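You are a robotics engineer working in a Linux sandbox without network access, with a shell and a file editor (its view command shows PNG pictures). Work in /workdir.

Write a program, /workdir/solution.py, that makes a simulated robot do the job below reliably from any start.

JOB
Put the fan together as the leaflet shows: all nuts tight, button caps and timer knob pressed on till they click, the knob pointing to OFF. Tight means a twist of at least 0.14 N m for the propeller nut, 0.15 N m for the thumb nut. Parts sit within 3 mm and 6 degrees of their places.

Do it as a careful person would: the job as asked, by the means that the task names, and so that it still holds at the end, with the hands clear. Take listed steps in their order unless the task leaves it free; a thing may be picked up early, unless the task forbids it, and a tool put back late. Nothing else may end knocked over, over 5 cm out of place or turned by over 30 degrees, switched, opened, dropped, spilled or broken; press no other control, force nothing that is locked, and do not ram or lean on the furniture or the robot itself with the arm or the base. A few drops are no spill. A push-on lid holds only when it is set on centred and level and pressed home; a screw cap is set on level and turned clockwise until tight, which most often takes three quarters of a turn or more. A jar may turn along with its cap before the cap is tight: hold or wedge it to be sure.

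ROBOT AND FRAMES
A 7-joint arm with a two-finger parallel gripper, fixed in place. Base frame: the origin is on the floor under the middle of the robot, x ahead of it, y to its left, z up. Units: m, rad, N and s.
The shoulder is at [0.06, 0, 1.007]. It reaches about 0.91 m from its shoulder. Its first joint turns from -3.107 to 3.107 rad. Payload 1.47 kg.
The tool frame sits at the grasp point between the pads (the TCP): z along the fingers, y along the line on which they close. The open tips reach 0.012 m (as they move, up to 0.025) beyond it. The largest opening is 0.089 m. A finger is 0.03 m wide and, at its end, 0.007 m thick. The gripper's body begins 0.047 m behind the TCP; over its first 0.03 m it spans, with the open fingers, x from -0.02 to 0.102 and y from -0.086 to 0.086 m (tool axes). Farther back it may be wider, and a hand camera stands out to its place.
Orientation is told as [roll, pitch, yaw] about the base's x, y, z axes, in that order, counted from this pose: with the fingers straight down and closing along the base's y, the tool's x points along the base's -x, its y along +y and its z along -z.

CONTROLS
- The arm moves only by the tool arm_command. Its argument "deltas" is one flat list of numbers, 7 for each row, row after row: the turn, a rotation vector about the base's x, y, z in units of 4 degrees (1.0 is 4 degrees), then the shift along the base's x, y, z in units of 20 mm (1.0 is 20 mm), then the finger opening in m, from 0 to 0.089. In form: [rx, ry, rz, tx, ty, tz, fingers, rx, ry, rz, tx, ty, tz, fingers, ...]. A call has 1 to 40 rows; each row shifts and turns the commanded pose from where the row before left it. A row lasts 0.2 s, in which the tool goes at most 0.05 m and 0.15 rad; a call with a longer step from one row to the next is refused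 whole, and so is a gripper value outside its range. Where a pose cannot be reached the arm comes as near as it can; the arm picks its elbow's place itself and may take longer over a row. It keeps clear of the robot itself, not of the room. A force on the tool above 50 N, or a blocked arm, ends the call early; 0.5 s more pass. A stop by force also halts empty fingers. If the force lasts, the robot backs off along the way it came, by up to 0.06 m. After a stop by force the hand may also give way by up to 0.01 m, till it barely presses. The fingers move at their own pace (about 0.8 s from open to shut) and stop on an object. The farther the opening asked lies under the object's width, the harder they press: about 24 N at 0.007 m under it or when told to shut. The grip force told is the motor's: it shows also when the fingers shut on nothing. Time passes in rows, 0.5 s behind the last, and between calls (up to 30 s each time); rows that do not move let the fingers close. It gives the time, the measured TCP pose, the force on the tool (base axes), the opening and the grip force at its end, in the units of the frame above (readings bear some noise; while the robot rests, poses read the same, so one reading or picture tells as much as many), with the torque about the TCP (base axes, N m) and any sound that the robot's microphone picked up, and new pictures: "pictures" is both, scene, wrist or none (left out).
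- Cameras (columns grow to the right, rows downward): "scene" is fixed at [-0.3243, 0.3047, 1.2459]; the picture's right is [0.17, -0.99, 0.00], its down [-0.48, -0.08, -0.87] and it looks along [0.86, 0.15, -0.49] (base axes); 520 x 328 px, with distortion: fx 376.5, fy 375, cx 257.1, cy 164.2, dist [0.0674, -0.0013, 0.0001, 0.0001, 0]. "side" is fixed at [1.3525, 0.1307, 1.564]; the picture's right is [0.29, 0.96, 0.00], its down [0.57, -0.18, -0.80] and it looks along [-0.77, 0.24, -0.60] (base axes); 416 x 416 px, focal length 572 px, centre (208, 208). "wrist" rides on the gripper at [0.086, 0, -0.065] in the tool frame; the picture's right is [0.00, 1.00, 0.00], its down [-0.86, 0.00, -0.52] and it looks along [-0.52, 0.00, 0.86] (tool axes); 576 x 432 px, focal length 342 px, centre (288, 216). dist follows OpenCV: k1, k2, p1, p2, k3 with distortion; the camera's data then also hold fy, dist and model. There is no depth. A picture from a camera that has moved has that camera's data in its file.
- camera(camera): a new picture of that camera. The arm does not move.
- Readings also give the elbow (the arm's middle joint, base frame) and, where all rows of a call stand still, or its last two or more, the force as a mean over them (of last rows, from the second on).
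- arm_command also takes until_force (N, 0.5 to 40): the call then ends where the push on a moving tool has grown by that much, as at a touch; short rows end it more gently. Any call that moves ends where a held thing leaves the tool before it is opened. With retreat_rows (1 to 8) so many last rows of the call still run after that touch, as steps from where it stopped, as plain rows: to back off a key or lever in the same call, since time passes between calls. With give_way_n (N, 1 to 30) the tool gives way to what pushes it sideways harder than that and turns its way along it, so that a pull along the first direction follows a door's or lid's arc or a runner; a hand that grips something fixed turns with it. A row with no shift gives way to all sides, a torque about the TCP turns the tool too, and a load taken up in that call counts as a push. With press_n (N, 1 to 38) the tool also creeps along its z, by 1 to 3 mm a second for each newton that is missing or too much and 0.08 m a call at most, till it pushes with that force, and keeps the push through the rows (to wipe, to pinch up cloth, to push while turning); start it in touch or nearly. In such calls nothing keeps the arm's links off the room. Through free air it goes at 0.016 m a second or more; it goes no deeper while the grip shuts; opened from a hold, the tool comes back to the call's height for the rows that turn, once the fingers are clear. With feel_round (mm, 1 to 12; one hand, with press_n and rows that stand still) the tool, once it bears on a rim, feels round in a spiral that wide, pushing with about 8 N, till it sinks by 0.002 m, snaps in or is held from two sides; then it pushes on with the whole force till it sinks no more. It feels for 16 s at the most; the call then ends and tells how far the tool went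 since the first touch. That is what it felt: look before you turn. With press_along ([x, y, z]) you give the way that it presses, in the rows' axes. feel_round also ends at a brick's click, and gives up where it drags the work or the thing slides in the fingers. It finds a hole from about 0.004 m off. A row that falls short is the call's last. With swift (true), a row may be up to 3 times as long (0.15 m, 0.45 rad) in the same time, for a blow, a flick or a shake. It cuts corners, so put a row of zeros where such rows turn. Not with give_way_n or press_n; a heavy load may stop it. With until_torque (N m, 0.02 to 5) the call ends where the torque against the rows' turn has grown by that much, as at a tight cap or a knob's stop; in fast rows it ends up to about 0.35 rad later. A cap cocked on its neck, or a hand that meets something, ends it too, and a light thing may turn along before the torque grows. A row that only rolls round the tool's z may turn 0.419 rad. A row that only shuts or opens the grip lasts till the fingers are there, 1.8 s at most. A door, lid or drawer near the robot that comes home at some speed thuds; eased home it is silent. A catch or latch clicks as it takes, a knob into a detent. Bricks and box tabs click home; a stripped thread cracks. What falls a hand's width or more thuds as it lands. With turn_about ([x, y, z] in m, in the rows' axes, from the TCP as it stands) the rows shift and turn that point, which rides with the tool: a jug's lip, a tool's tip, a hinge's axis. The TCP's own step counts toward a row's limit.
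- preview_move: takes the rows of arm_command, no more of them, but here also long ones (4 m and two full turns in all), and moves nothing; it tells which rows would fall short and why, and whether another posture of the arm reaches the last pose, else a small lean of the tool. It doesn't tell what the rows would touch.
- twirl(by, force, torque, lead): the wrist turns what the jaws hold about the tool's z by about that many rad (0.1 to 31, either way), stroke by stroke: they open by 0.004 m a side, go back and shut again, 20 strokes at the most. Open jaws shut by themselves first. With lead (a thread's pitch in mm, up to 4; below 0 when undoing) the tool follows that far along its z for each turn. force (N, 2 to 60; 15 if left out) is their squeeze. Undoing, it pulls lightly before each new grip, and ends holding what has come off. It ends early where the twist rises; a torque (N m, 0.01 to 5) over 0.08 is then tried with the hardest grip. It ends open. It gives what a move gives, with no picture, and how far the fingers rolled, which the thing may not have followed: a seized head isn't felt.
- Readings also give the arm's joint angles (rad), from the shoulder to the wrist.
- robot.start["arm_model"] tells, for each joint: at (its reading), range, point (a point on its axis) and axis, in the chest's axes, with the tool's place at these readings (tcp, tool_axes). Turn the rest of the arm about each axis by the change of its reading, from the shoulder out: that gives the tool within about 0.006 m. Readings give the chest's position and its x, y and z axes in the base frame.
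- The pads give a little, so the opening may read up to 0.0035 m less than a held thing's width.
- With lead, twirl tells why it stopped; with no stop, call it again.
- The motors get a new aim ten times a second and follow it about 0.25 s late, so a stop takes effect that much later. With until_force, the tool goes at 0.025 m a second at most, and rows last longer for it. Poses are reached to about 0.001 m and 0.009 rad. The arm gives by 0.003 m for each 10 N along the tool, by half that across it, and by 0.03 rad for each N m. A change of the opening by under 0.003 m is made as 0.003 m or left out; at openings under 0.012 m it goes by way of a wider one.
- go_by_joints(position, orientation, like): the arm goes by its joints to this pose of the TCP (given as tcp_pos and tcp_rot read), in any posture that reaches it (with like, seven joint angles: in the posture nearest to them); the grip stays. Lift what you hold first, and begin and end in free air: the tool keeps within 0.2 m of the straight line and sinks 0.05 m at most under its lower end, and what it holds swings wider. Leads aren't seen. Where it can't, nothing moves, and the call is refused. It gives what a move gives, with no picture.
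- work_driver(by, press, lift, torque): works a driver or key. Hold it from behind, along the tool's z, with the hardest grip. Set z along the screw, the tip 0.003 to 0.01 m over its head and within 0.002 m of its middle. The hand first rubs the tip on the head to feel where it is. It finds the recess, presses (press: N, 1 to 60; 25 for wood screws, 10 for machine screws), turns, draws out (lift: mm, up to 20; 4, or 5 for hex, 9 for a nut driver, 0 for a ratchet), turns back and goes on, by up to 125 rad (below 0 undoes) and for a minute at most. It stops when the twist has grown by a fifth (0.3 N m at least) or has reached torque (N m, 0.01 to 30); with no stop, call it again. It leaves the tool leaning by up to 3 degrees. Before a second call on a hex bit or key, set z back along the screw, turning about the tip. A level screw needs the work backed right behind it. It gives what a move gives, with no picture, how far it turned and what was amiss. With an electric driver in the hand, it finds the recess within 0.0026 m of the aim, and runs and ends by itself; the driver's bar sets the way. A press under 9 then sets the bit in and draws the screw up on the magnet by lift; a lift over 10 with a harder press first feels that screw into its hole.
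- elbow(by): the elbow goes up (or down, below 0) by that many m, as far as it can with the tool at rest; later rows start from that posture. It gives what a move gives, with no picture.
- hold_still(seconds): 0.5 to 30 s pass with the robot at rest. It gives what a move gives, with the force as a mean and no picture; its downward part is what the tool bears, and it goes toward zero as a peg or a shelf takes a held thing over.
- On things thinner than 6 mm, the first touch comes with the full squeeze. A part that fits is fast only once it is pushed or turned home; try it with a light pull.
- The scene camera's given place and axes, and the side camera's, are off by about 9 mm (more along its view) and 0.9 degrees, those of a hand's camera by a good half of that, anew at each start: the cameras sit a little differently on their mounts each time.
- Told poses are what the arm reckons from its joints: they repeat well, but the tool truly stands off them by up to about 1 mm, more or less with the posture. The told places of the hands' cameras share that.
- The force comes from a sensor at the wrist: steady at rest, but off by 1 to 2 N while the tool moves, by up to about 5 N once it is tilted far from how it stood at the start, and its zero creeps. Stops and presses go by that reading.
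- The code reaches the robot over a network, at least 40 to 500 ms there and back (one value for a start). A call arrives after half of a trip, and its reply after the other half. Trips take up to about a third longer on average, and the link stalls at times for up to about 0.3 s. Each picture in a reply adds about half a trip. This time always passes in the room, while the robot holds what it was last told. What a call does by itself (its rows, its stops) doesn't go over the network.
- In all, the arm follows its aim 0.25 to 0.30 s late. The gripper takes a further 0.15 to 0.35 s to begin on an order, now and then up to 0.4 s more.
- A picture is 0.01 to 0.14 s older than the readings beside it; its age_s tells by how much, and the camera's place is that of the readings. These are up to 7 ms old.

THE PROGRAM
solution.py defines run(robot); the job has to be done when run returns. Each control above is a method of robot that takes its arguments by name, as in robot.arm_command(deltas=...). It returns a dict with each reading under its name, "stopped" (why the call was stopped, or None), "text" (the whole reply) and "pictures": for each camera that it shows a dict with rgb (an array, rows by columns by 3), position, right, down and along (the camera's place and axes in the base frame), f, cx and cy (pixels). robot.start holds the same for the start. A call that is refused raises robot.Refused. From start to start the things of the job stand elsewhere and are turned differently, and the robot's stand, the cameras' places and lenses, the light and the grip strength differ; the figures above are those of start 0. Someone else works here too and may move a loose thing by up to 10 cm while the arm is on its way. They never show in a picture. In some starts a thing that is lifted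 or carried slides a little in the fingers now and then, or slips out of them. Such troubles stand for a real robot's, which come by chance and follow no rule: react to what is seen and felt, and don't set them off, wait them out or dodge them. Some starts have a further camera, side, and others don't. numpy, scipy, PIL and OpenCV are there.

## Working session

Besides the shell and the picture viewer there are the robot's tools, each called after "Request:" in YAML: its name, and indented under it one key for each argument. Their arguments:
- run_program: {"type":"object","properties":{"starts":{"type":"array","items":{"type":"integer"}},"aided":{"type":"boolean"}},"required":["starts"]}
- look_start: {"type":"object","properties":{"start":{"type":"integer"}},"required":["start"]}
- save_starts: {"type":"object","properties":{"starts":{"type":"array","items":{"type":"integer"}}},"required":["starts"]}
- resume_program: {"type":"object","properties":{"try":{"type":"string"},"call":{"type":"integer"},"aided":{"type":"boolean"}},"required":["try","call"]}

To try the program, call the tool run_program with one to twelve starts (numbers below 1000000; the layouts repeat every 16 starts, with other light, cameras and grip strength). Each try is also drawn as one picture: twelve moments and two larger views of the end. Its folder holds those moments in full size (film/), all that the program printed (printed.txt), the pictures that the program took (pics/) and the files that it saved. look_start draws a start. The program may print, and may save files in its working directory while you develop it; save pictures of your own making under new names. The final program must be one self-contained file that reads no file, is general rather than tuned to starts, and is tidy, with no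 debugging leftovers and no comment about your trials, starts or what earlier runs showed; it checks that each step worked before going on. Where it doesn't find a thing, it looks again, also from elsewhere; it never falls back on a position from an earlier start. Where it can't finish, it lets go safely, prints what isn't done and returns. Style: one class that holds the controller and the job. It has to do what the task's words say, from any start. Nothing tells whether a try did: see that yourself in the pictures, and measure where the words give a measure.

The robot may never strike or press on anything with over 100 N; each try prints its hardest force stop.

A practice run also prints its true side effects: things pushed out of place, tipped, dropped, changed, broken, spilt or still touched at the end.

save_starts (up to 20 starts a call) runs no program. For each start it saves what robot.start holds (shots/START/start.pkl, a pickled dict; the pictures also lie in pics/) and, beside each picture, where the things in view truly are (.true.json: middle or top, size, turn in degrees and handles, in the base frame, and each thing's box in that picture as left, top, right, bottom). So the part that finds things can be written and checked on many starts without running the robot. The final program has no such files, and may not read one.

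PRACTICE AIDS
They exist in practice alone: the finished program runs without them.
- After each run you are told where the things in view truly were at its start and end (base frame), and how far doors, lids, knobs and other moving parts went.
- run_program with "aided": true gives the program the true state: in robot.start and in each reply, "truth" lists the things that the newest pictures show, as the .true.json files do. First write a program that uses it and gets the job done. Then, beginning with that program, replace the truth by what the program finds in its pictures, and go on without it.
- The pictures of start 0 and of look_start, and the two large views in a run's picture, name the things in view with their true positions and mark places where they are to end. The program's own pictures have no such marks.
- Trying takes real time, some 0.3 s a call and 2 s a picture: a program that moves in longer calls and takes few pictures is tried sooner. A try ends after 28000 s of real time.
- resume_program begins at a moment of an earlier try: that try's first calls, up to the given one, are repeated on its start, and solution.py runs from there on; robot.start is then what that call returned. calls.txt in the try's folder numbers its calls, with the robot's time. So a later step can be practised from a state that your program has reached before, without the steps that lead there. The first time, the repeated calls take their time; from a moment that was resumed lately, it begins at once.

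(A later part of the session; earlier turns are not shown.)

Request:
run_program:
  starts: [0]
  aided: true

```text
start 0: the program ran to its end; ended at 57 s after 43 calls; force stops 0; side effects: none; picture: runs/004_start0/film.png
truly, at the start (base frame, m): shaft spacer middle [0.297, 0.386, 0.745], turned 95.0 degrees; orange propeller middle [0.645, 0.419, 0.75], turned 39.0 degrees; front grille middle [0.55, 0.613, 0.757], turned 0.0 degrees; propeller nut middle [0.393, 0.44, 0.748], turned -11.0 degrees; thumb nut middle [0.141, 0.345, 0.751], turned -76.0 degrees; thumb nut middle [0.112, 0.423, 0.751], turned -170.0 degrees; thumb nut middle [0.336, 0.437, 0.751], turned 101.0 degrees; thumb nut middle [0.193, 0.384, 0.751], turned 174.0 degrees; red button cap middle [0.257, 0.37, 0.747], turned -173.0 degrees; white button cap middle [0.144, 0.483, 0.747], turned 65.0 degrees; blue button cap middle [0.469, 0.465, 0.747], turned 134.0 degrees; timer knob middle [0.438, 0.382, 0.749], turned 83.0 degrees; fan housing middle [0.313, 0.565, 0.781], turned 0.0 degrees; filler cap middle [0.045, 0.41, 0.748], turned 0.0 degrees; smoke cap middle [0.09, 0.49, 0.754], turned 0.0 degrees
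truly, at the end (base frame, m): shaft spacer middle [0.297, 0.386, 0.745], turned 95.0 degrees; orange propeller middle [0.645, 0.419, 0.75], turned 39.0 degrees; front grille middle [0.55, 0.613, 0.757], turned 0.0 degrees; propeller nut middle [0.393, 0.44, 0.748], turned -11.0 degrees; thumb nut middle [0.141, 0.345, 0.751], turned -76.0 degrees; thumb nut middle [0.112, 0.423, 0.751], turned -170.0 degrees; thumb nut middle [0.336, 0.437, 0.751], turned 101.0 degrees; thumb nut middle [0.193, 0.384, 0.751], turned 174.0 degrees; red button cap middle [0.257, 0.37, 0.747], turned -173.0 degrees; white button cap middle [0.144, 0.483, 0.747], turned 65.0 degrees; blue button cap middle [0.469, 0.465, 0.747], turned 134.0 degrees; timer knob middle [0.438, 0.382, 0.749], turned 83.0 degrees; smoke cap middle [0.09, 0.49, 0.754], turned 0.0 degrees; glass chimney middle [0.095, 0.63, 0.802], turned 0.0 degrees; filler cap middle [0.045, 0.41, 0.748], turned 0.0 degrees; cork seal middle [-0.025, 0.41, 0.744], turned 0.0 degrees
.01] op 0.0888 0.0 j [1.005, -0.054, 0.642, 2.625, -0.466, 0.637, -1.107]  
 t 32.6 p [0.2596, 0.3666, 0.8075] r [0.002, -0.304, -0.002] F [0.0, 0.3, -0.1] T [-0.06, -0.01, -0.01] op 0.0888 0.2 j [0.744, 0.079, 0.396, 2.51, -0.651, 0.518, -1.438]  
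 t 35.8 p [0.2409, 0.3846, 0.9471] r [0.005, 0.545, 0.003] F [0.3, 0.3, 0.0] T [-0.03, 0.03, 0.04] op 0.0888 0.1 j [0.572, 0.127, 0.346, 1.979, 0.391, 1.401, -2.358]  
 t 38.9 p [0.387, 0.5488, 0.8755] r [0.005, 0.545, 0.003] F [0.5, 0.3, -0.5] T [-0.03, 0.09, 0.03] op 0.0888 0.1 j [0.819, 1.262, 0.262, 0.361, 0.194, 1.855, -2.176]  
     TEXT t: 38.9 | tcp_pos: [0.387, 0.5488, 0.8755] | tcp_rot: [0.005, 0.545, 0.003] | force: [0.5, 0.3, -0.5] | ft_torque: [-0.03, 0.09, 0.03] | opening: 0.0888 | finger_force: 0.1 | joint angles: [0.819, 1.262, 0.262, 0.361, 0.194, 1.855, -2.176] | elbow: [0.251, 0.2239, 1.048] | out of reach, approached as far as the arm can: row 7 (row 7: the arm is stretched; short by 0.031 m and 0.0 rad) | joints allow a turn about the tool's z of: [5.236, -0.873] | chest position: [-0.0, -0.0001, 1.007] | chest axes: [[1.0, 0.0, 0.0], [0.0, 1.0, 0.0], [0.0, 0.0, 1.0]]
 t 42.0 p [0.1218, 0.5002, 0.8776] r [0.005, 0.545, 0.003] F [0.0, 0.2, -0.5] T [-0.01, 0.04, 0.02] op 0.0888 0.1 j [0.742, 0.391, 0.555, 1.92, 0.363, 1.077, -2.068]  
 t 43.9 p [0.2369, 0.5001, 0.8775] r [0.005, 0.545, 0.002] F [-0.1, 0.3, -0.1] T [-0.03, 0.0, 0.03] op 0.0888 0.0 j [0.679, 0.534, 0.44, 1.672, 0.276, 1.25, -2.173]  
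 t 45.9 p [0.1368, 0.5008, 0.9779] r [-0.002, 0.539, -0.002] F [0.4, -0.1, -0.3] T [0.03, 0.06, -0.01] op 0.0888 0.0 j [0.719, 0.283, 0.545, 1.752, 0.375, 1.34, -2.004]  
 t 48.0 p [0.0813, 0.5008, 0.878] r [-0.002, -0.005, -0.002] F [0.2, 0.1, 0.0] T [-0.01, 0.04, 0.02] op 0.0888 0.1 j [1.012, 0.241, 0.545, 2.051, -0.166, 0.892, -1.491]  
 t 49.8 p [0.1668, 0.5001, 0.8779] r [0.0, -0.304, -0.002] F [0.3, 0.3, 0.0] T [-0.06, 0.04, -0.01] op 0.0888 0.1 j [1.052, 0.25, 0.442, 2.042, -0.525, 0.915, -1.325]  
 t 51.6 p [0.1668, 0.4356, 0.9678] r [0.0, -0.002, 0.0] F [0.1, 0.2, -0.2] T [-0.04, 0.02, 0.0] op 0.0888 0.1 j [0.88, -0.075, 0.44, 2.114, 0.035, 1.094, -1.838]  
 t 55.1 p [0.1668, 0.4357, 0.9678] r [-0.002, 0.001, -1.571] F [0.3, -0.1, 0.0] T [0.02, 0.05, 0.0] op 0.0888 0.1 j [0.812, -0.075, 0.506, 2.112, 0.044, 1.096, -0.276]  
 t 56.6 p [0.0814, 0.5006, 0.918] r [-0.002, -0.001, -1.569] F [0.3, 0.3, 0.1] T [-0.03, 0.04, 0.0] op 0.0888 0.0 j [0.944, 0.187, 0.614, 1.998, -0.126, 0.997, 0.047]
```

```bash
cd /workdir/runs/004_start0; cut -c1-250 printed.txt | head -20; grep -o "out of reach[^|]*" printed.txt; grep -o "elbow: [^|]*|[^|]*|" printed.txt
```

```text
 t 1.9 p [0.3126, 0.3998, 0.9495] r [0.003, 0.543, 0.002] F [0.3, 0.1, -0.6] T [-0.01, 0.07, 0.01] op 0.0888 0.1 j [0.794, 0.309, 0.021, 1.714, 0.382, 1.515, -2.426]  
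 t 3.8 p [0.3367, 0.3859, 0.7899] r [0.002, 0.545, 0.002] F [0.1, 0.2, -0.2] T [-0.03, 0.02, 0.02] op 0.0888 0.1 j [0.778, 0.553, 0.003, 1.826, 0.401, 1.197, -2.592]  
 t 6.7 p [0.525, 0.4043, 0.7934] r [0.003, 0.543, 0.002] F [0.0, 0.1, -0.7] T [-0.01, 0.05, 0.01] op 0.0888 0.1 j [0.585, 1.356, 0.021, 0.384, 0.286, 1.85, -2.531]  
     TEXT t: 6.7 | tcp_pos: [0.525, 0.4043, 0.7934] | tcp_rot: [0.003, 0.543, 0.002] | force: [0.0, 0.1, -0.7] | ft_torque: [-0.01, 0.05, 0.01] | opening: 0.0888 | finger_force: 0.1 | joint angles: [0.585, 1.356, 0.021, 0.384, 0.286, 1.85, -2.531] | 
 t 9.5 p [0.2724, 0.4236, 0.7915] r [0.004, 0.543, -0.002] F [1.5, -2.8, 0.2] T [0.05, 0.03, -0.11] op 0.0883 0.0 j [0.777, 0.511, 0.161, 1.911, 0.398, 1.096, -2.459]  
 t 12.1 p [0.0731, 0.3688, 0.7941] r [0.002, 0.543, 0.002] F [0.3, 0.2, -0.7] T [-0.01, 0.1, 0.01] op 0.0888 0.0 j [0.937, 0.14, 0.354, 2.482, 0.675, 0.813, -2.391]  
 t 13.6 p [0.1369, 0.3547, 0.7906] r [0.002, 0.545, 0.0] F [-0.1, 0.1, -0.5] T [-0.01, 0.02, 0.02] op 0.0888 0.0 j [0.84, 0.176, 0.276, 2.433, 0.581, 0.881, -2.477]  
 t 15.8 p [0.3183, 0.3667, 0.7924] r [0.002, 0.545, 0.0] F [0.1, 0.4, -0.4] T [-0.06, 0.03, 0.05] op 0.0888 0.1 j [0.698, 0.476, 0.093, 1.948, 0.368, 1.145, -2.58]  
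 t 17.8 p [0.1526, 0.3549, 0.8975] r [0.0, -0.003, -0.005] F [-0.4, -0.1, -0.7] T [0.0, -0.04, 0.01] op 0.0888 0.0 j [0.967, -0.267, 0.342, 2.515, 0.11, 0.881, -1.908]  
 t 20.1 p [0.1185, 0.3703, 0.8071] r [0.002, -0.304, -0.002] F [0.0, 0.5, 0.0] T [-0.07, 0.0, -0.01] op 0.0888 0.1 j [0.906, 0.0, 0.621, 2.58, -0.541, 0.618, -1.161]  
 t 23.9 p [0.4653, 0.4043, 0.8076] r [0.002, -0.305, 0.0] F [0.4, 0.2, 0.3] T [-0.04, 0.08, 0.0] op 0.0888 0.1 j [0.569, 0.466, 0.278, 1.986, -0.649, 0.585, -1.81]  
 t 26.6 p [0.2132, 0.425, 0.8075] r [0.002, -0.305, 0.0] F [0.2, 0.1, -0.3] T [-0.02, 0.02, -0.01] op 0.0888 0.1 j [0.857, 0.206, 0.457, 2.346, -0.677, 0.641, -1.285]  
 t 28.9 p [0.0135, 0.3687, 0.8077] r [0.002, -0.305, 0.0] F [0.4, 0.3, -0.3] T [-0.05, 0.04, -0.01] op 0.0888 0.1 j [1.096, 0.044, 0.724, 2.519, -0.497, 0.731, -0.923]  
 t 30.5 p [0.0782, 0.3547, 0.8074] r [0.002, -0.304, 0.0] F [0.1, 0.1, -0.3] T [-0.02, 0.01, -0.01] op 0.0888 0.0 j [1.005, -0.054, 0.642, 2.625, -0.466, 0.637, -1.107]  
 t 32.6 p [0.2596, 0.3666, 0.8075] r [0.002, -0.304, -0.002] F [0.0, 0.3, -0.1] T [-0.06, -0.01, -0.01] op 0.0888 0.2 j [0.744, 0.079, 0.396, 2.51, -0.651, 0.518, -1.438]  
 t 35.8 p [0.2409, 0.3846, 0.9471] r [0.005, 0.545, 0.003] F [0.3, 0.3, 0.0] T [-0.03, 0.03, 0.04] op 0.0888 0.1 j [0.572, 0.127, 0.346, 1.979, 0.391, 1.401, -2.358]  
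 t 38.9 p [0.387, 0.5488, 0.8755] r [0.005, 0.545, 0.003] F [0.5, 0.3, -0.5] T [-0.03, 0.09, 0.03] op 0.0888 0.1 j [0.819, 1.262, 0.262, 0.361, 0.194, 1.855, -2.176]  
     TEXT t: 38.9 | tcp_pos: [0.387, 0.5488, 0.8755] | tcp_rot: [0.005, 0.545, 0.003] | force: [0.5, 0.3, -0.5] | ft_torque: [-0.03, 0.09, 0.03] | opening: 0.0888 | finger_force: 0.1 | joint angles: [0.819, 1.262, 0.262, 0.361, 0.194, 1.855, -2.176] 
 t 42.0 p [0.1218, 0.5002, 0.8776] r [0.005, 0.545, 0.003] F [0.0, 0.2, -0.5] T [-0.01, 0.04, 0.02] op 0.0888 0.1 j [0.742, 0.391, 0.555, 1.92, 0.363, 1.077, -2.068]  
 t 43.9 p [0.2369, 0.5001, 0.8775] r [0.005, 0.545, 0.002] F [-0.1, 0.3, -0.1] T [-0.03, 0.0, 0.03] op 0.0888 0.0 j [0.679, 0.534, 0.44, 1.672, 0.276, 1.25, -2.173]  
out of reach, approached as far as the arm can: row 5 (row 5: the arm is stretched; short by 0.005 m and 0.0 rad) 
out of reach, approached as far as the arm can: row 7 (row 7: the arm is stretched; short by 0.031 m and 0.0 rad) 
elbow: [0.3069, 0.1651, 1.0178] | out of reach, approached as far as the arm can: row 5 (row 5: the arm is stretched; short by 0.005 m and 0.0 rad) |
elbow: [0.251, 0.2239, 1.048] | out of reach, approached as far as the arm can: row 7 (row 7: the arm is stretched; short by 0.031 m and 0.0 rad) |
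```

```bash
cd /workdir/runs/004_start0; python3 -c "
import cv2,numpy as np
ims=[cv2.imread(f'my_{n}.png') for n in ['shaft_spacer_top','orange_propeller_top','timer_knob_top','grille_top','orange_propeller_side','panel_top']]
cv2.imwrite('/workdir/tmp/a.png',np.vstack([np.hstack(ims[:3]),np.hstack(ims[3:])]))"
cd /workdir; python3 -c "
import pickle
for i in range(16):
    s=pickle.load(open(f'shots/{i}/start.pkl','rb')); print(i,s['chest position'],s['joint angles'],s['arm_model']['point'][0], s['pictures']['wrist']['position'],s['pictures']['wrist']['along'])
"
```

```text
0 [-0.0, -0.0001, 1.007] [0.794, -0.358, 0.021, 2.272, 0.007, 1.227, -2.33] [0.06, 0.0, 0.0] [0.227  0.2703 1.0754] [ 5.176e-01  4.000e-04 -8.556e-01]
1 [0.0003, -0.0001, 1.0068] [0.948, -0.25, -0.347, 2.011, -0.087, 1.367, -2.513] [0.06, 0.0, 0.0] [0.3235 0.2157 1.1271] [ 5.177e-01  5.000e-04 -8.556e-01]
2 [-0.0001, -0.0, 1.0071] [1.688, 0.086, 0.003, 1.775, 0.0, 1.281, -1.45] [0.06, 0.0, 0.0] [-0.0861  0.4999  1.0886] [ 5.177e-01 -3.000e-04 -8.556e-01]
3 [-0.0001, 0.0002, 1.0069] [1.22, -0.335, -0.014, 2.246, -0.003, 1.229, -1.934] [0.06, 0.0, 0.0] [0.1086 0.3529 1.0782] [ 0.5157  0.0009 -0.8568]
4 [0.0001, -0.0, 1.0068] [1.096, -0.03, 0.019, 1.805, 0.0, 1.368, -2.025] [0.06, 0.0, 0.0] [0.1807 0.4225 1.1264] [ 5.171e-01 -5.000e-04 -8.559e-01]
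5 [0.0002, -0.0001, 1.0071] [1.431, -0.813, -0.895, 2.19, -0.604, 1.543, -2.4] [0.06, 0.0, 0.0] [0.3274 0.057  1.1039] [ 5.169e-01 -4.000e-04 -8.561e-01]
6 [0.0001, 0.0, 1.007] [1.876, 0.162, 0.016, 1.634, -0.003, 1.344, -1.248] [0.06, 0.0, 0.0] [-0.1915  0.4994  1.1044] [ 5.174e-01 -4.000e-04 -8.558e-01]
7 [-0.0, -0.0001, 1.007] [1.299, -0.037, 0.01, 1.738, 0.0, 1.44, -1.834] [0.06, 0.0, 0.0] [0.0953 0.4509 1.1521] [ 5.181e-01  8.000e-04 -8.553e-01]
8 [-0.0001, 0.0, 1.007] [1.621, -0.559, -1.232, 2.028, -0.538, 1.353, -2.567] [0.06, 0.0, 0.0] [0.4091 0.0597 1.0737] [ 0.5175 -0.0019 -0.8557]
9 [-0.0001, -0.0001, 1.007] [1.239, -0.375, -0.798, 2.114, -0.274, 1.307, -2.59] [0.06, 0.0, 0.0] [0.359  0.1239 1.0935] [ 5.167e-01  8.000e-04 -8.562e-01]
10 [-0.0001, -0.0001, 1.0069] [1.197, -0.585, -0.545, 2.089, -0.29, 1.567, -2.41] [0.06, 0.0, 0.0] [0.28   0.138  1.1673] [ 5.169e-01 -6.000e-04 -8.561e-01]
11 [0.0001, 0.0001, 1.0071] [0.382, 0.016, 0.148, 1.911, -0.003, 1.215, -2.609] [0.06, 0.0, 0.0] [0.3887 0.2436 1.0704] [ 0.5159 -0.0018 -0.8567]
12 [-0.0, 0.0, 1.007] [0.827, 0.042, 0.002, 1.716, 0.0, 1.382, -2.316] [0.06, 0.0, 0.0] [0.3058 0.3619 1.1288] [ 0.52    0.0029 -0.8541]
13 [-0.0, 0.0, 1.007] [1.309, 0.346, 1.037, 1.431, -0.297, 1.531, -0.81] [0.06, 0.0, 0.0] [-0.3124  0.4522  1.1525] [ 5.165e-01  6.000e-04 -8.563e-01]
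14 [-0.0, 0.0001, 1.007] [1.316, -0.145, 0.021, 2.0, 0.003, 1.286, -1.806] [0.06, 0.0, 0.0] [0.0755 0.4246 1.0987] [ 5.171e-01 -5.000e-04 -8.559e-01]
15 [-0.0002, -0.0001, 1.0071] [0.869, 0.009, 0.026, 1.909, 0.0, 1.223, -2.246] [0.06, 0.0, 0.0] [0.2739 0.3738 1.074 ] [ 5.163e-01 -3.000e-04 -8.565e-01]
```

View /workdir/tmp/a.png

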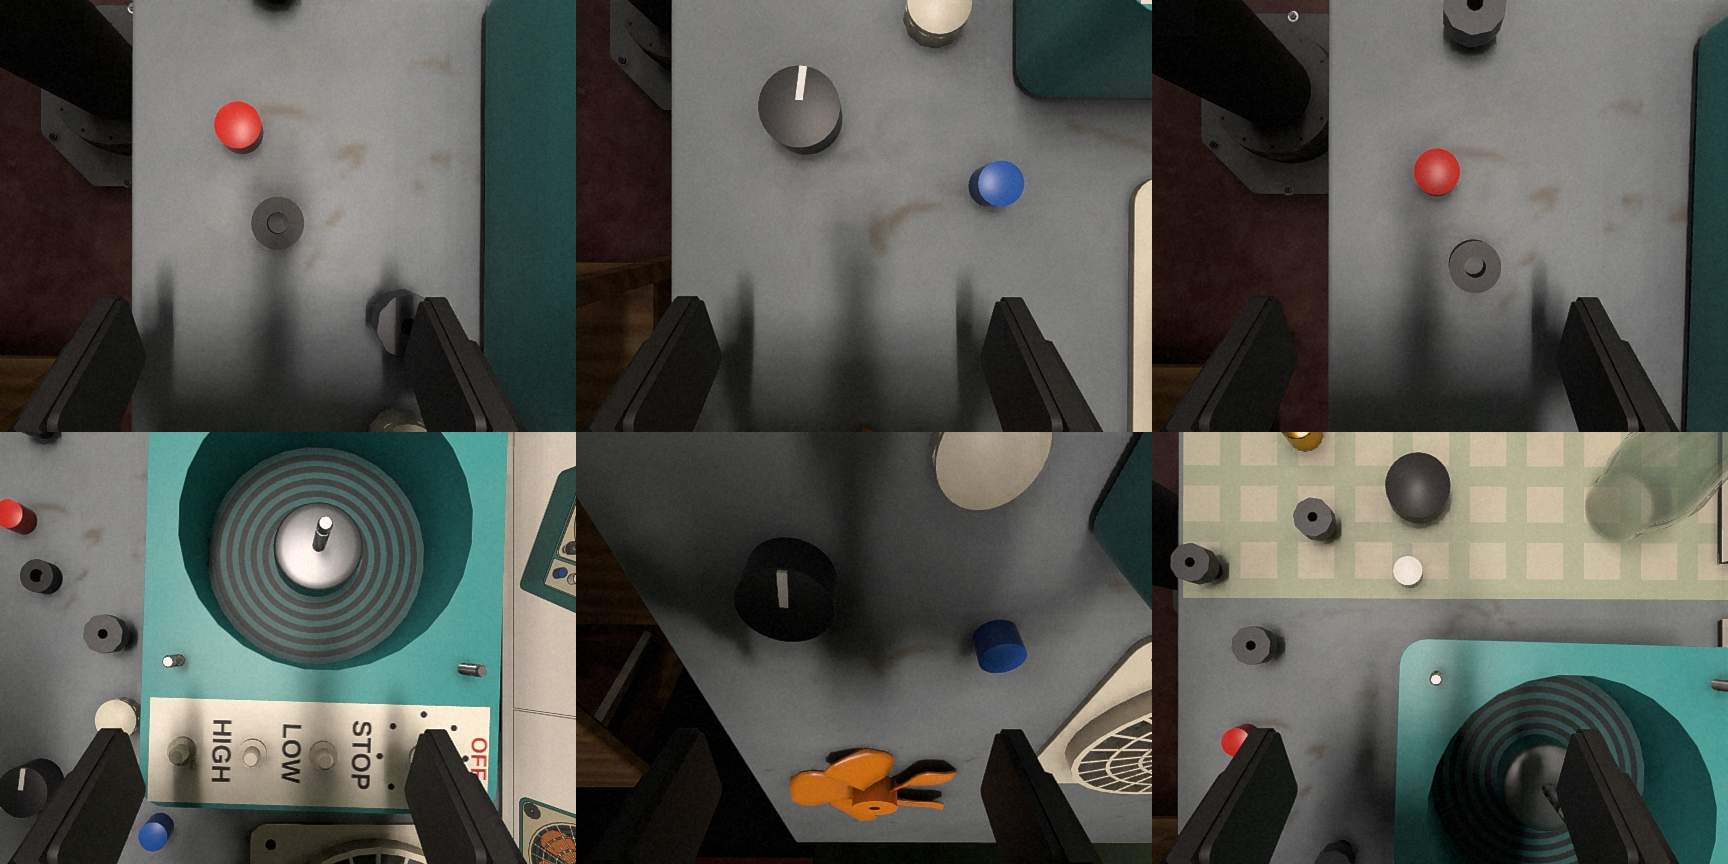

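```bash
cd /workdir; cat > dev/base.py <<'E'
import numpy as np, cv2, pickle
from scipy.spatial.transform import Rotation as Rot
R0=np.diag([-1.,1.,-1.])
def rmat(rpy): return Rot.from_euler('xyz',rpy).as_matrix()
SKIP=('t','tcp_pos','tcp_rot','force','ft_torque','opening','finger_force','joint angles','stopped','text','pictures','elbow','chest position','chest axes','truth',"joints allow a turn about the tool's z of")
class B:
    def __init__(s,robot):
        s.r=robot; s.last=robot.start
        s.sync(); s.g=0.089 if s.last['finger_force']<5 else max(0,s.last['opening']-0.008)
    def note(s,o,tag=''):
        s.last=o
        print(tag,'t',o['t'],'p',o['tcp_pos'],'r',o['tcp_rot'],'F',o['force'],'T',o['ft_torque'],'op',o['opening'],o['finger_force'],'j',[round(x,2) for x in o['joint angles']],'STOP' if o['stopped'] else '',o['stopped'] or '')
        extra=[l for l in o['text'].split('\n') if l.split(':')[0] not in SKIP and l!=o['stopped']]
        if extra: print('     >>',' | '.join(extra))
        return o
    def sync(s):
        s.p=np.array(s.last['tcp_pos'],float); s.R=rmat(s.last['tcp_rot'])
    def move(s,p=None,rpy=None,g=None,step=0.04,astep=0.13,hold=0,tag='',**kw):
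        p=s.p if p is None else np.array(p,float)
        R=s.R if rpy is None else (rmat(rpy) if np.ndim(rpy)==1 else rpy)
        if g is not None: s.g=g
        rv=Rot.from_matrix(R@s.R.T).as_rotvec(); d=p-s.p
        n=int(max(1,np.ceil(np.linalg.norm(d)/step),np.ceil(np.linalg.norm(rv)/astep)))
        rows=[list(rv/n/np.radians(4))+list(d/n/0.02)+[s.g]]*n+[[0]*6+[s.g]]*hold
        while rows:
            o=s.r.arm_command(deltas=[float(x) for r in rows[:40] for x in r],**kw); rows=rows[40:]
            if o['stopped']: break
        s.note(o,tag)
        s.p=p;s.R=R
        if o['stopped'] or 'out of reach' in o['text'] or kw.get('press_n') or kw.get('give_way_n'): s.sync()
        return o
    def rel(s,d,**kw): return s.move(s.p+np.array(d),**kw)
    def grip(s,g,**kw): return s.move(g=g,**kw)
    def snap(s,name,cam='wrist'):
        o=s.r.camera(camera=cam)
        d=dict(o['pictures'][cam]); d['tcp_pos']=o.get('tcp_pos',s.last['tcp_pos']); d['tcp_rot']=o.get('tcp_rot',s.last['tcp_rot']); d['truth']=o.get('truth'); d['opening']=s.last['opening']; d['joints']=s.last['joint angles']
        pickle.dump(d,open(f'my_{name}.pkl','wb'))
        cv2.imwrite(f'my_{name}.png',d['rgb'][...,::-1])
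        return o
    def cam_at(s,c,rpy,**kw):
        R=rmat(rpy)@R0
        return s.move(np.array(c)-R@np.array([0.086,0,-0.065]),rpy,hold=1,**kw)
    def look(s,pt,rpy,dist,up=0.0,**kw):
        R=rmat(rpy)@R0
        al=R@np.array([-0.5176,0,0.8556]); dn=R@np.array([-0.8556,0,-0.5176])
        return s.cam_at(np.array(pt)-al*dist+dn*up,rpy,**kw)
E
cat > dev/p1.py <<'E'
def run(robot):
    b=B(robot)
    T={t['name']:t['centre'] for t in robot.start['truth']}
    b.move([0.5,0.35,0.92],[0,0,0])
    b.look(T['orange propeller'],[0,0,0],0.17); b.snap('prop1')
    b.look(T['orange propeller'],[0,-0.6,0],0.19); b.snap('prop2')
    b.look(T['orange propeller'],[0,0.3,0],0.2,up=-0.03); b.snap('prop3')
    b.move([0.5,0.45,0.92],[0,-0.2,0.6])
    b.look(T['front grille'],[0,-0.1,0.6],0.2); b.snap('grille1')
    b.look(T['front grille'],[0,-0.6,0.6],0.19); b.snap('grille2')
    b.move([0.4,0.45,0.95],[0,0,0])
    b.look([0.285,0.565,0.80],[0,0.544,0],0.16); b.snap('h0')
    b.look([0.39,0.565,0.81],[0,0.544,0],0.16); b.snap('h1')
    b.look([0.31,0.565,0.80],[0,0.544,0],0.26); b.snap('h2')
    b.move([0.285,0.565,0.86],[0,0,0],hold=1); b.snap('h3')
    b.move([0.39,0.565,0.86],[0,-0.3,0],hold=1); b.snap('h4')
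    b.move([0.31,0.565,0.96],[0,0,0],hold=1); b.snap('h5')
    b.move([0.31,0.53,0.97],[0,0,-1.57],hold=1); b.snap('h6')
    b.move([0.29,0.545,0.88],[0,0,-1.57],hold=1); b.snap('h7')
    b.move([0.31,0.565,0.96],[0,0,-3.0],hold=1); b.snap('h8')
    b.move([0.37,0.565,0.86],[0,0,-3.1],hold=1); b.snap('h9')
    b.move([0.28,0.565,0.86],[0,0,-3.1],hold=1); b.snap('h10')
    b.move([0.25,0.42,0.95],[0,0,-1.57],hold=1)
    b.move([0.25,0.42,0.95],[0,0,0],hold=1)
    b.look([0.336,0.437,0.751],[0,-0.6,0],0.17,up=0.03); b.snap('tn1')
    b.look([0.393,0.437,0.751],[0,-0.6,0],0.17,up=0.03); b.snap('pn1')
    b.move([0.25,0.42,0.95],[0,0,0],hold=1)
E
cat dev/base.py dev/p1.py > solution.py
```

```text
(no output)
```

Request:
run_program:
  starts: [0]
  aided: true

```text
start 0: the program ran to its end; ended at 61 s after 42 calls; force stops 0; side effects: none; picture: runs/005_start0/film.png
truly, at the start (base frame, m): shaft spacer middle [0.297, 0.386, 0.745], turned 95.0 degrees; orange propeller middle [0.645, 0.419, 0.75], turned 39.0 degrees; front grille middle [0.55, 0.613, 0.757], turned 0.0 degrees; propeller nut middle [0.393, 0.44, 0.748], turned -11.0 degrees; thumb nut middle [0.141, 0.345, 0.751], turned -76.0 degrees; thumb nut middle [0.112, 0.423, 0.751], turned -170.0 degrees; thumb nut middle [0.336, 0.437, 0.751], turned 101.0 degrees; thumb nut middle [0.193, 0.384, 0.751], turned 174.0 degrees; red button cap middle [0.257, 0.37, 0.747], turned -173.0 degrees; white button cap middle [0.144, 0.483, 0.747], turned 65.0 degrees; blue button cap middle [0.469, 0.465, 0.747], turned 134.0 degrees; timer knob middle [0.438, 0.382, 0.749], turned 83.0 degrees; fan housing middle [0.313, 0.565, 0.781], turned 0.0 degrees; filler cap middle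 [0.045, 0.41, 0.748], turned 0.0 degrees; smoke cap middle [0.09, 0.49, 0.754], turned 0.0 degrees
truly, at the end (base frame, m): shaft spacer middle [0.297, 0.386, 0.745], turned 95.0 degrees; orange propeller middle [0.645, 0.419, 0.75], turned 39.0 degrees; front grille middle [0.55, 0.613, 0.757], turned 0.0 degrees; propeller nut middle [0.393, 0.44, 0.748], turned -11.0 degrees; thumb nut middle [0.141, 0.345, 0.751], turned -76.0 degrees; thumb nut middle [0.112, 0.423, 0.751], turned -170.0 degrees; thumb nut middle [0.336, 0.437, 0.751], turned 101.0 degrees; thumb nut middle [0.193, 0.384, 0.751], turned 174.0 degrees; red button cap middle [0.257, 0.37, 0.747], turned -173.0 degrees; white button cap middle [0.144, 0.483, 0.747], turned 65.0 degrees; blue button cap middle [0.469, 0.465, 0.747], turned 134.0 degrees; timer knob middle [0.438, 0.382, 0.749], turned 83.0 degrees; fan housing middle [0.313, 0.565, 0.781], turned 0.0 degrees; smoke cap middle [0.09, 0.49, 0.754], turned 0.0 degrees; filler cap middle [0.045, 0.41, 0.748], turned 0.0 degrees; glass chimney middle [0.095, 0.63, 0.802], turned 0.0 degrees
 out of reach, approached as far as the arm can: row 2 (row 2: the arm is stretched; short by 0.024 m and 0.0 rad)
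 t 27.1 p [0.3551, 0.5631, 0.9274] r [0.004, 0.536, -0.002] F [0.1, 0.3, -0.2] T [-0.02, 0.03, 0.04] op 0.0888 0.1 j [0.81, 1.14, 0.46, 0.48, 0.06, 1.84, -2.07]  
     >> out of reach, approached as far as the arm can: row 3 (row 3: the arm is stretched; short by 0.033 m and 0.0 rad)
 t 30.1 p [0.2857, 0.5654, 0.8591] r [0.002, 0.009, 0.0] F [0.0, 0.1, -0.6] T [-0.01, -0.01, 0.01] op 0.0888 0.1 j [0.85, 0.61, 0.42, 1.56, -0.27, 1.03, -1.79]  
 t 32.0 p [0.3915, 0.5648, 0.859] r [0.002, -0.297, 0.002] F [0.3, 0.3, -0.1] T [-0.04, 0.03, -0.01] op 0.0888 0.0 j [0.91, 0.66, 0.27, 1.49, -0.54, 0.94, -1.72]  
 t 34.0 p [0.3107, 0.565, 0.96] r [0.002, -0.002, -0.003] F [0.3, 0.1, -0.2] T [-0.02, 0.04, 0.0] op 0.0888 0.1 j [0.84, 0.56, 0.44, 1.35, -0.24, 1.28, -1.85]  
 t 37.8 p [0.3106, 0.5299, 0.9696] r [-0.002, 0.002, -1.574] F [0.1, 0.3, -0.4] T [-0.04, 0.01, 0.01] op 0.0888 0.0 j [0.95, 0.4, 0.23, 1.51, -0.09, 1.23, -0.38]  
 t 39.5 p [0.2904, 0.5449, 0.88] r [-0.001, 0.002, -1.573] F [0.3, 0.1, -0.2] T [-0.03, 0.05, 0.01] op 0.0888 0.1 j [1.01, 0.49, 0.19, 1.64, -0.1, 1.02, -0.34]  
 t 42.9 p [0.3103, 0.5649, 0.96] r [-0.003, 0.002, -2.999] F [0.6, 0.2, -0.3] T [-0.04, 0.09, 0.01] op 0.0888 0.1 j [1.17, 0.52, -0.02, 1.36, 0.01, 1.26, 1.0]  
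 t 45.5 p [0.37, 0.5643, 0.86] r [-0.002, 0.004, -3.103] F [0.2, 0.0, -0.2] T [-0.01, 0.04, 0.0] op 0.0888 0.0 j [1.1, 0.7, -0.04, 1.36, 0.03, 1.08, 1.01]  
 t 47.3 p [0.28, 0.5654, 0.8607] r [-0.002, 0.005, -3.101] F [0.3, 0.4, -0.5] T [-0.06, 0.06, 0.0] op 0.0888 0.1 j [1.25, 0.56, -0.06, 1.58, 0.03, 0.99, 1.14]  
 t 50.8 p [0.2492, 0.4197, 0.9506] r [-0.002, -0.002, -1.569] F [0.0, 0.2, 0.0] T [-0.03, 0.01, 0.0] op 0.0888 0.1 j [1.03, -0.01, 0.12, 2.1, 0.0, 1.05, -0.43]  
 t 54.3 p [0.2499, 0.42, 0.9507] r [-0.002, 0.005, -0.002] F [0.0, 0.1, 0.0] T [0.0, 0.0, 0.01] op 0.0888 0.1 j [1.01, -0.01, 0.14, 2.1, 0.01, 1.06, -2.0]  
 t 56.2 p [0.3014, 0.437, 0.8442] r [-0.002, -0.597, 0.004] F [0.1, 0.5, 0.0] T [-0.05, 0.01, -0.03] op 0.0888 0.1 j [1.18, 0.21, 0.06, 2.24, -0.96, 0.72, -1.15]  
 t 57.8 p [0.359, 0.4365, 0.8441] r [-0.002, -0.597, 0.002] F [0.3, 0.2, -0.1] T [-0.04, 0.02, -0.02] op 0.0888 0.1 j [1.1, 0.27, 0.02, 2.18, -0.98, 0.65, -1.24]  
 t 60.8 p [0.2505, 0.4201, 0.9498] r [0.002, 0.005, -0.004] F [0.5, 0.2, 0.0] T [-0.03, 0.08, 0.02] op 0.0888 0.1 j [0.98, -0.01, 0.16, 2.1, 0.01, 1.05, -2.0]
```

```bash
cd /workdir; cat > dev/mont.py <<'E'
import sys,cv2,numpy as np
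# usage: mont.py cols scale files...
cols=int(sys.argv[1]); sc=float(sys.argv[2]); fs=sys.argv[3:]
ims=[]
for f in fs:
    im=cv2.imread(f); 
    im=cv2.resize(im,(int(576*sc),int(432*sc)),interpolation=cv2.INTER_CUBIC if sc>1 else cv2.INTER_AREA)
    cv2.putText(im,f.split('/')[-1][:-4],(4,16),0,0.5,(0,255,255),1); ims.append(im)
while len(ims)%cols: ims.append(np.zeros_like(ims[0]))
cv2.imwrite('/workdir/tmp/a.png',np.vstack([np.hstack(ims[i:i+cols]) for i in range(0,len(ims),cols)]))
E
cd runs/005_start0; python3 ../../dev/mont.py 3 1 my_prop{1,2,3}.png my_grille{1,2}.png my_tn1.png my_h{3,4,7}.png
```

```text
(no output)
```

View /workdir/tmp/a.png

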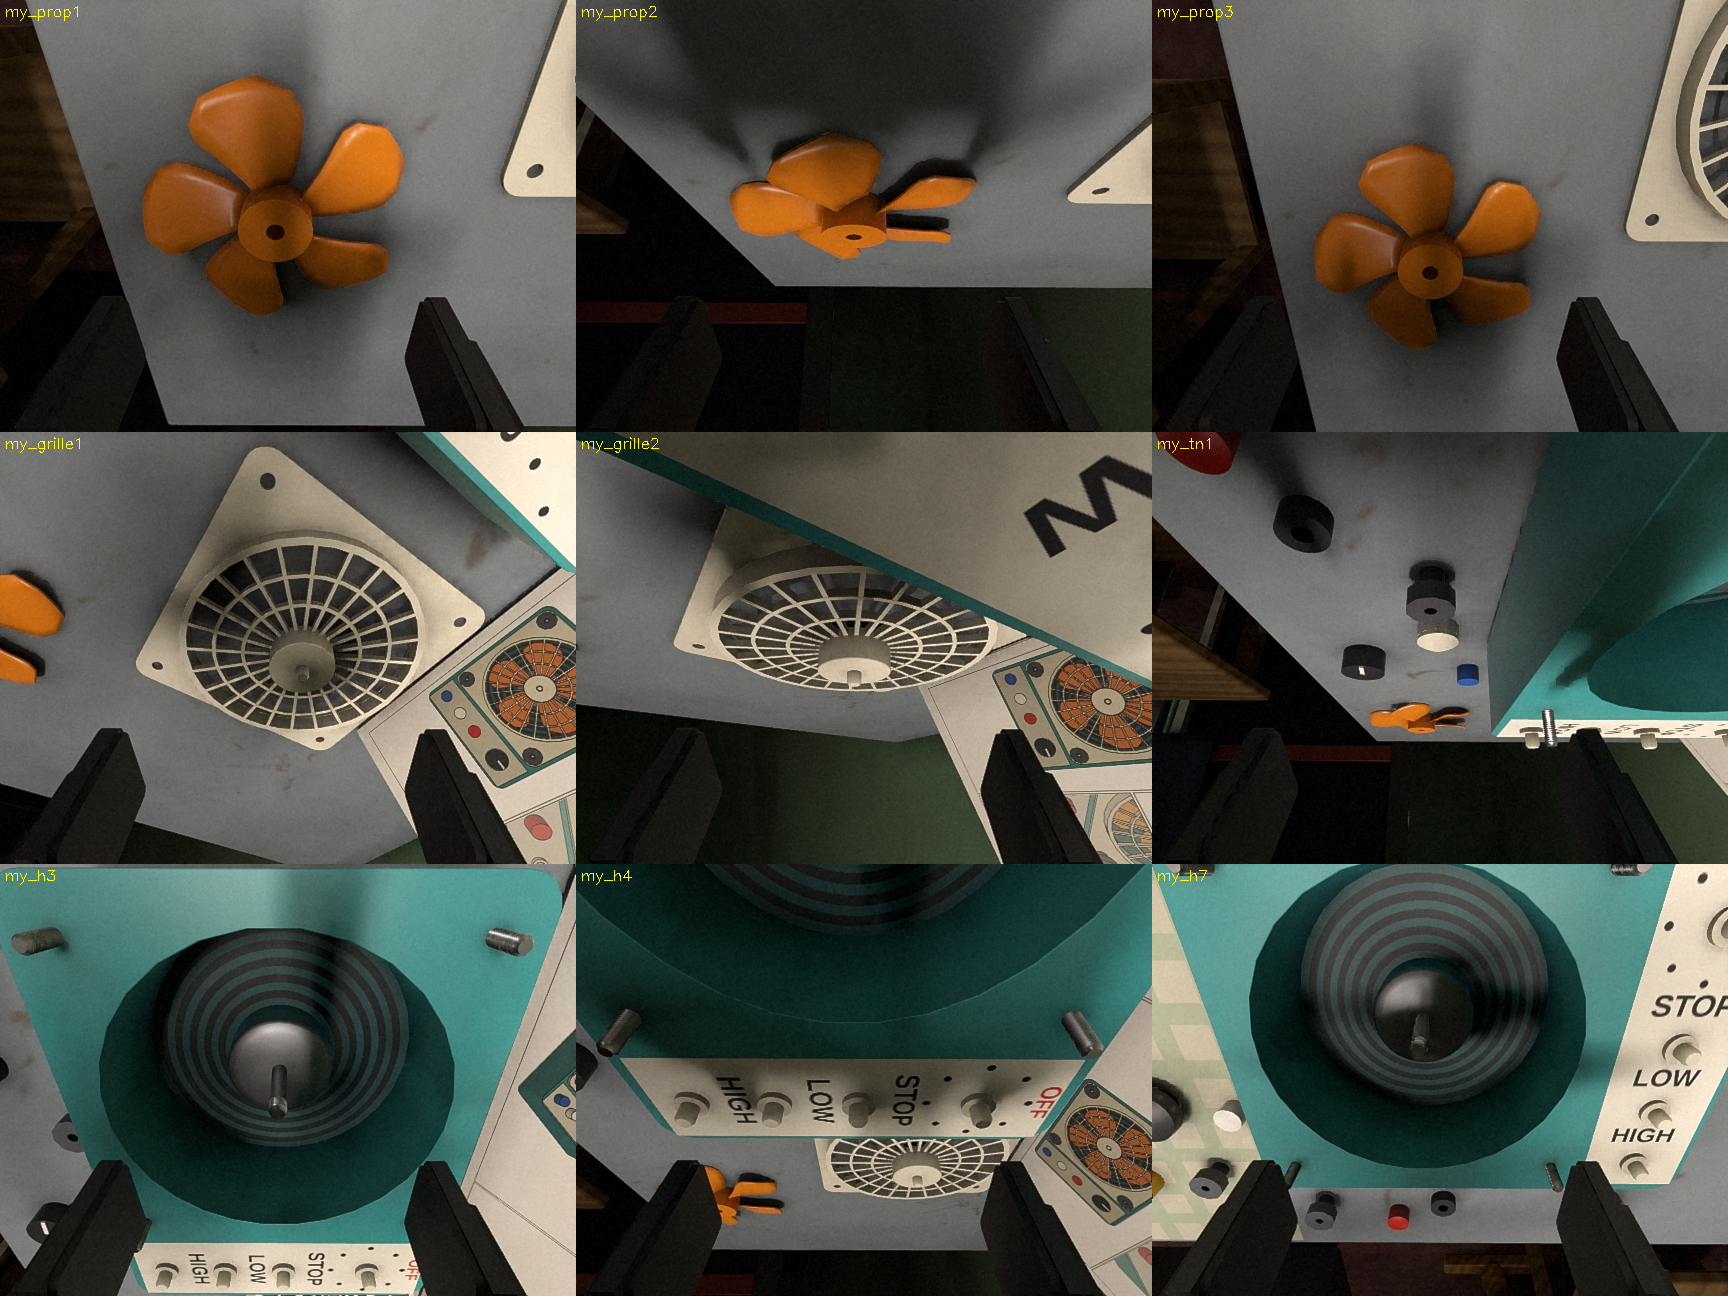

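```bash
cd /workdir/runs/005_start0; python3 ../../dev/mont.py 3 1 my_h{0,1,2,5,6,8,9,10}.png my_pn1.png
cd /workdir; cat > dev/ba0.py <<'E'
import pickle,cv2,numpy as np,sys
from scipy.spatial.transform import Rotation as Rot
from scipy.optimize import least_squares
R0=np.diag([-1.,1.,-1.])
def load(f):
    d=pickle.load(open(f,'rb'))
    d['Rc']=np.array([d['right'],d['down'],d['along']],float).T; d['pc']=np.array(d['position'],float)
    return d
def campose(d,cal):
    return d['Rc']@Rot.from_rotvec(cal[3:6]).as_matrix(), d['pc']+d['Rc']@cal[:3]
def proj(d,cal,X):
    R,p=campose(d,cal); q=(np.atleast_2d(X)-p)@R
    f=d['f']*(1+(cal[6] if len(cal)>6 else 0))
    return q[:,:2]/q[:,2:]*f+[d['cx'],d['cy']]
def ray(d,cal,uv):
    R,p=campose(d,cal); uv=np.atleast_2d(uv); f=d['f']*(1+(cal[6] if len(cal)>6 else 0))
    v=np.c_[(uv-[d['cx'],d['cy']])/f,np.ones(len(uv))]@R.T
    return p,v
def onz(d,cal,uv,z):
    p,v=ray(d,cal,uv); return p+v*((z-p[2])/v[:,2:])
def ortho(d,cal,z,x0,x1,y0,y1,res):
    xs=np.arange(x0,x1,res); ys=np.arange(y1,y0,-res); X,Y=np.meshgrid(xs,ys)
    uv=proj(d,cal,np.c_[X.ravel(),Y.ravel(),np.full(X.size,z)]).astype(np.float32)
    return cv2.remap(d['rgb'],uv[:,0].reshape(X.shape),uv[:,1].reshape(X.shape),cv2.INTER_CUBIC)
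if __name__=='__main__':
    for n in ['h0','h5','h6','prop2']:
        d=load(f'runs/005_start0/my_{n}.pkl')
        Rt=Rot.from_euler('xyz',d['tcp_rot']).as_matrix()@R0
        print({k:v for k,v in d.items() if k not in('rgb','truth','Rc','pc')}); print(Rt.T@(d['pc']-d['tcp_pos']), (Rt.T@d['Rc']).round(4))
E
python3 dev/ba0.py
```

```text
{'position': array([0.2842, 0.565 , 0.9599]), 'right': array([-0.001 ,  1.    ,  0.0013]), 'down': array([ 1.    ,  0.001 , -0.0015]), 'along': array([-0.0015,  0.0013, -1.    ]), 'f': 341.5, 'cx': 288.0, 'cy': 216.0, 'age_s': 0.136, 'tcp_pos': [0.3244, 0.5651, 0.8595], 'tcp_rot': [0.0, 0.545, 0.002], 'opening': 0.0888, 'joints': [0.887, 0.942, 0.152, 0.981, 0.328, 1.538, -2.21]}
[ 8.64253956e-02 -1.95998536e-05 -6.50143108e-02] [[-2.000e-04 -8.559e-01 -5.171e-01]
 [ 1.000e+00 -1.000e-03  1.300e-03]
 [-1.600e-03 -5.171e-01  8.559e-01]]
{'position': array([0.2241, 0.5648, 1.0241]), 'right': array([0.0041, 1.    , 0.0023]), 'down': array([ 0.8556, -0.0047,  0.5177]), 'along': array([ 5.177e-01, -2.000e-04, -8.556e-01]), 'f': 341.5, 'cx': 288.0, 'cy': 216.0, 'age_s': 0.123, 'tcp_pos': [0.3107, 0.565, 0.96], 'tcp_rot': [0.002, -0.002, -0.003], 'opening': 0.0888, 'joints': [0.84, 0.559, 0.44, 1.347, -0.237, 1.285, -1.85]}
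[ 0.08647064 -0.00033125 -0.06427386] [[-1.100e-03 -8.566e-01 -5.160e-01]
 [ 1.000e+00 -1.100e-03 -4.000e-04]
 [-3.000e-04 -5.160e-01  8.566e-01]]
{'position': array([0.3103, 0.6159, 1.0346]), 'right': array([ 1.    , -0.0025, -0.0015]), 'down': array([-0.0013, -0.8572,  0.515 ]), 'along': array([-0.0026, -0.515 , -0.8572]), 'f': 341.5, 'cx': 288.0, 'cy': 216.0, 'age_s': 0.115, 'tcp_pos': [0.3106, 0.5299, 0.9696], 'tcp_rot': [-0.002, 0.002, -1.574], 'opening': 0.0888, 'joints': [0.948, 0.403, 0.225, 1.513, -0.091, 1.234, -0.382]}
[ 0.08612843 -0.00070517 -0.06482659] [[ 7.000e-04 -8.562e-01 -5.167e-01]
 [ 1.000e+00  4.000e-04  8.000e-04]
 [-5.000e-04 -5.167e-01  8.562e-01]]
{'position': array([0.4712, 0.4178, 0.8286]), 'right': array([-2.5e-03,  1.0e+00,  2.0e-04]), 'down': array([4.132e-01, 8.000e-04, 9.107e-01]), 'along': array([ 0.9107,  0.0023, -0.4132]), 'f': 341.5, 'cx': 288.0, 'cy': 216.0, 'age_s': 0.119, 'tcp_pos': [0.5786, 0.4189, 0.8238], 'tcp_rot': [0.0, -0.6, 0.003], 'opening': 0.0888, 'joints': [1.154, 0.674, -0.48, 1.796, -0.431, 0.335, -1.934]}
[ 0.08593309 -0.0007778  -0.0646058 ] [[-5.000e-04 -8.552e-01 -5.183e-01]
 [ 1.000e+00 -4.000e-04 -4.000e-04]
 [ 1.000e-04 -5.183e-01  8.553e-01]]
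```

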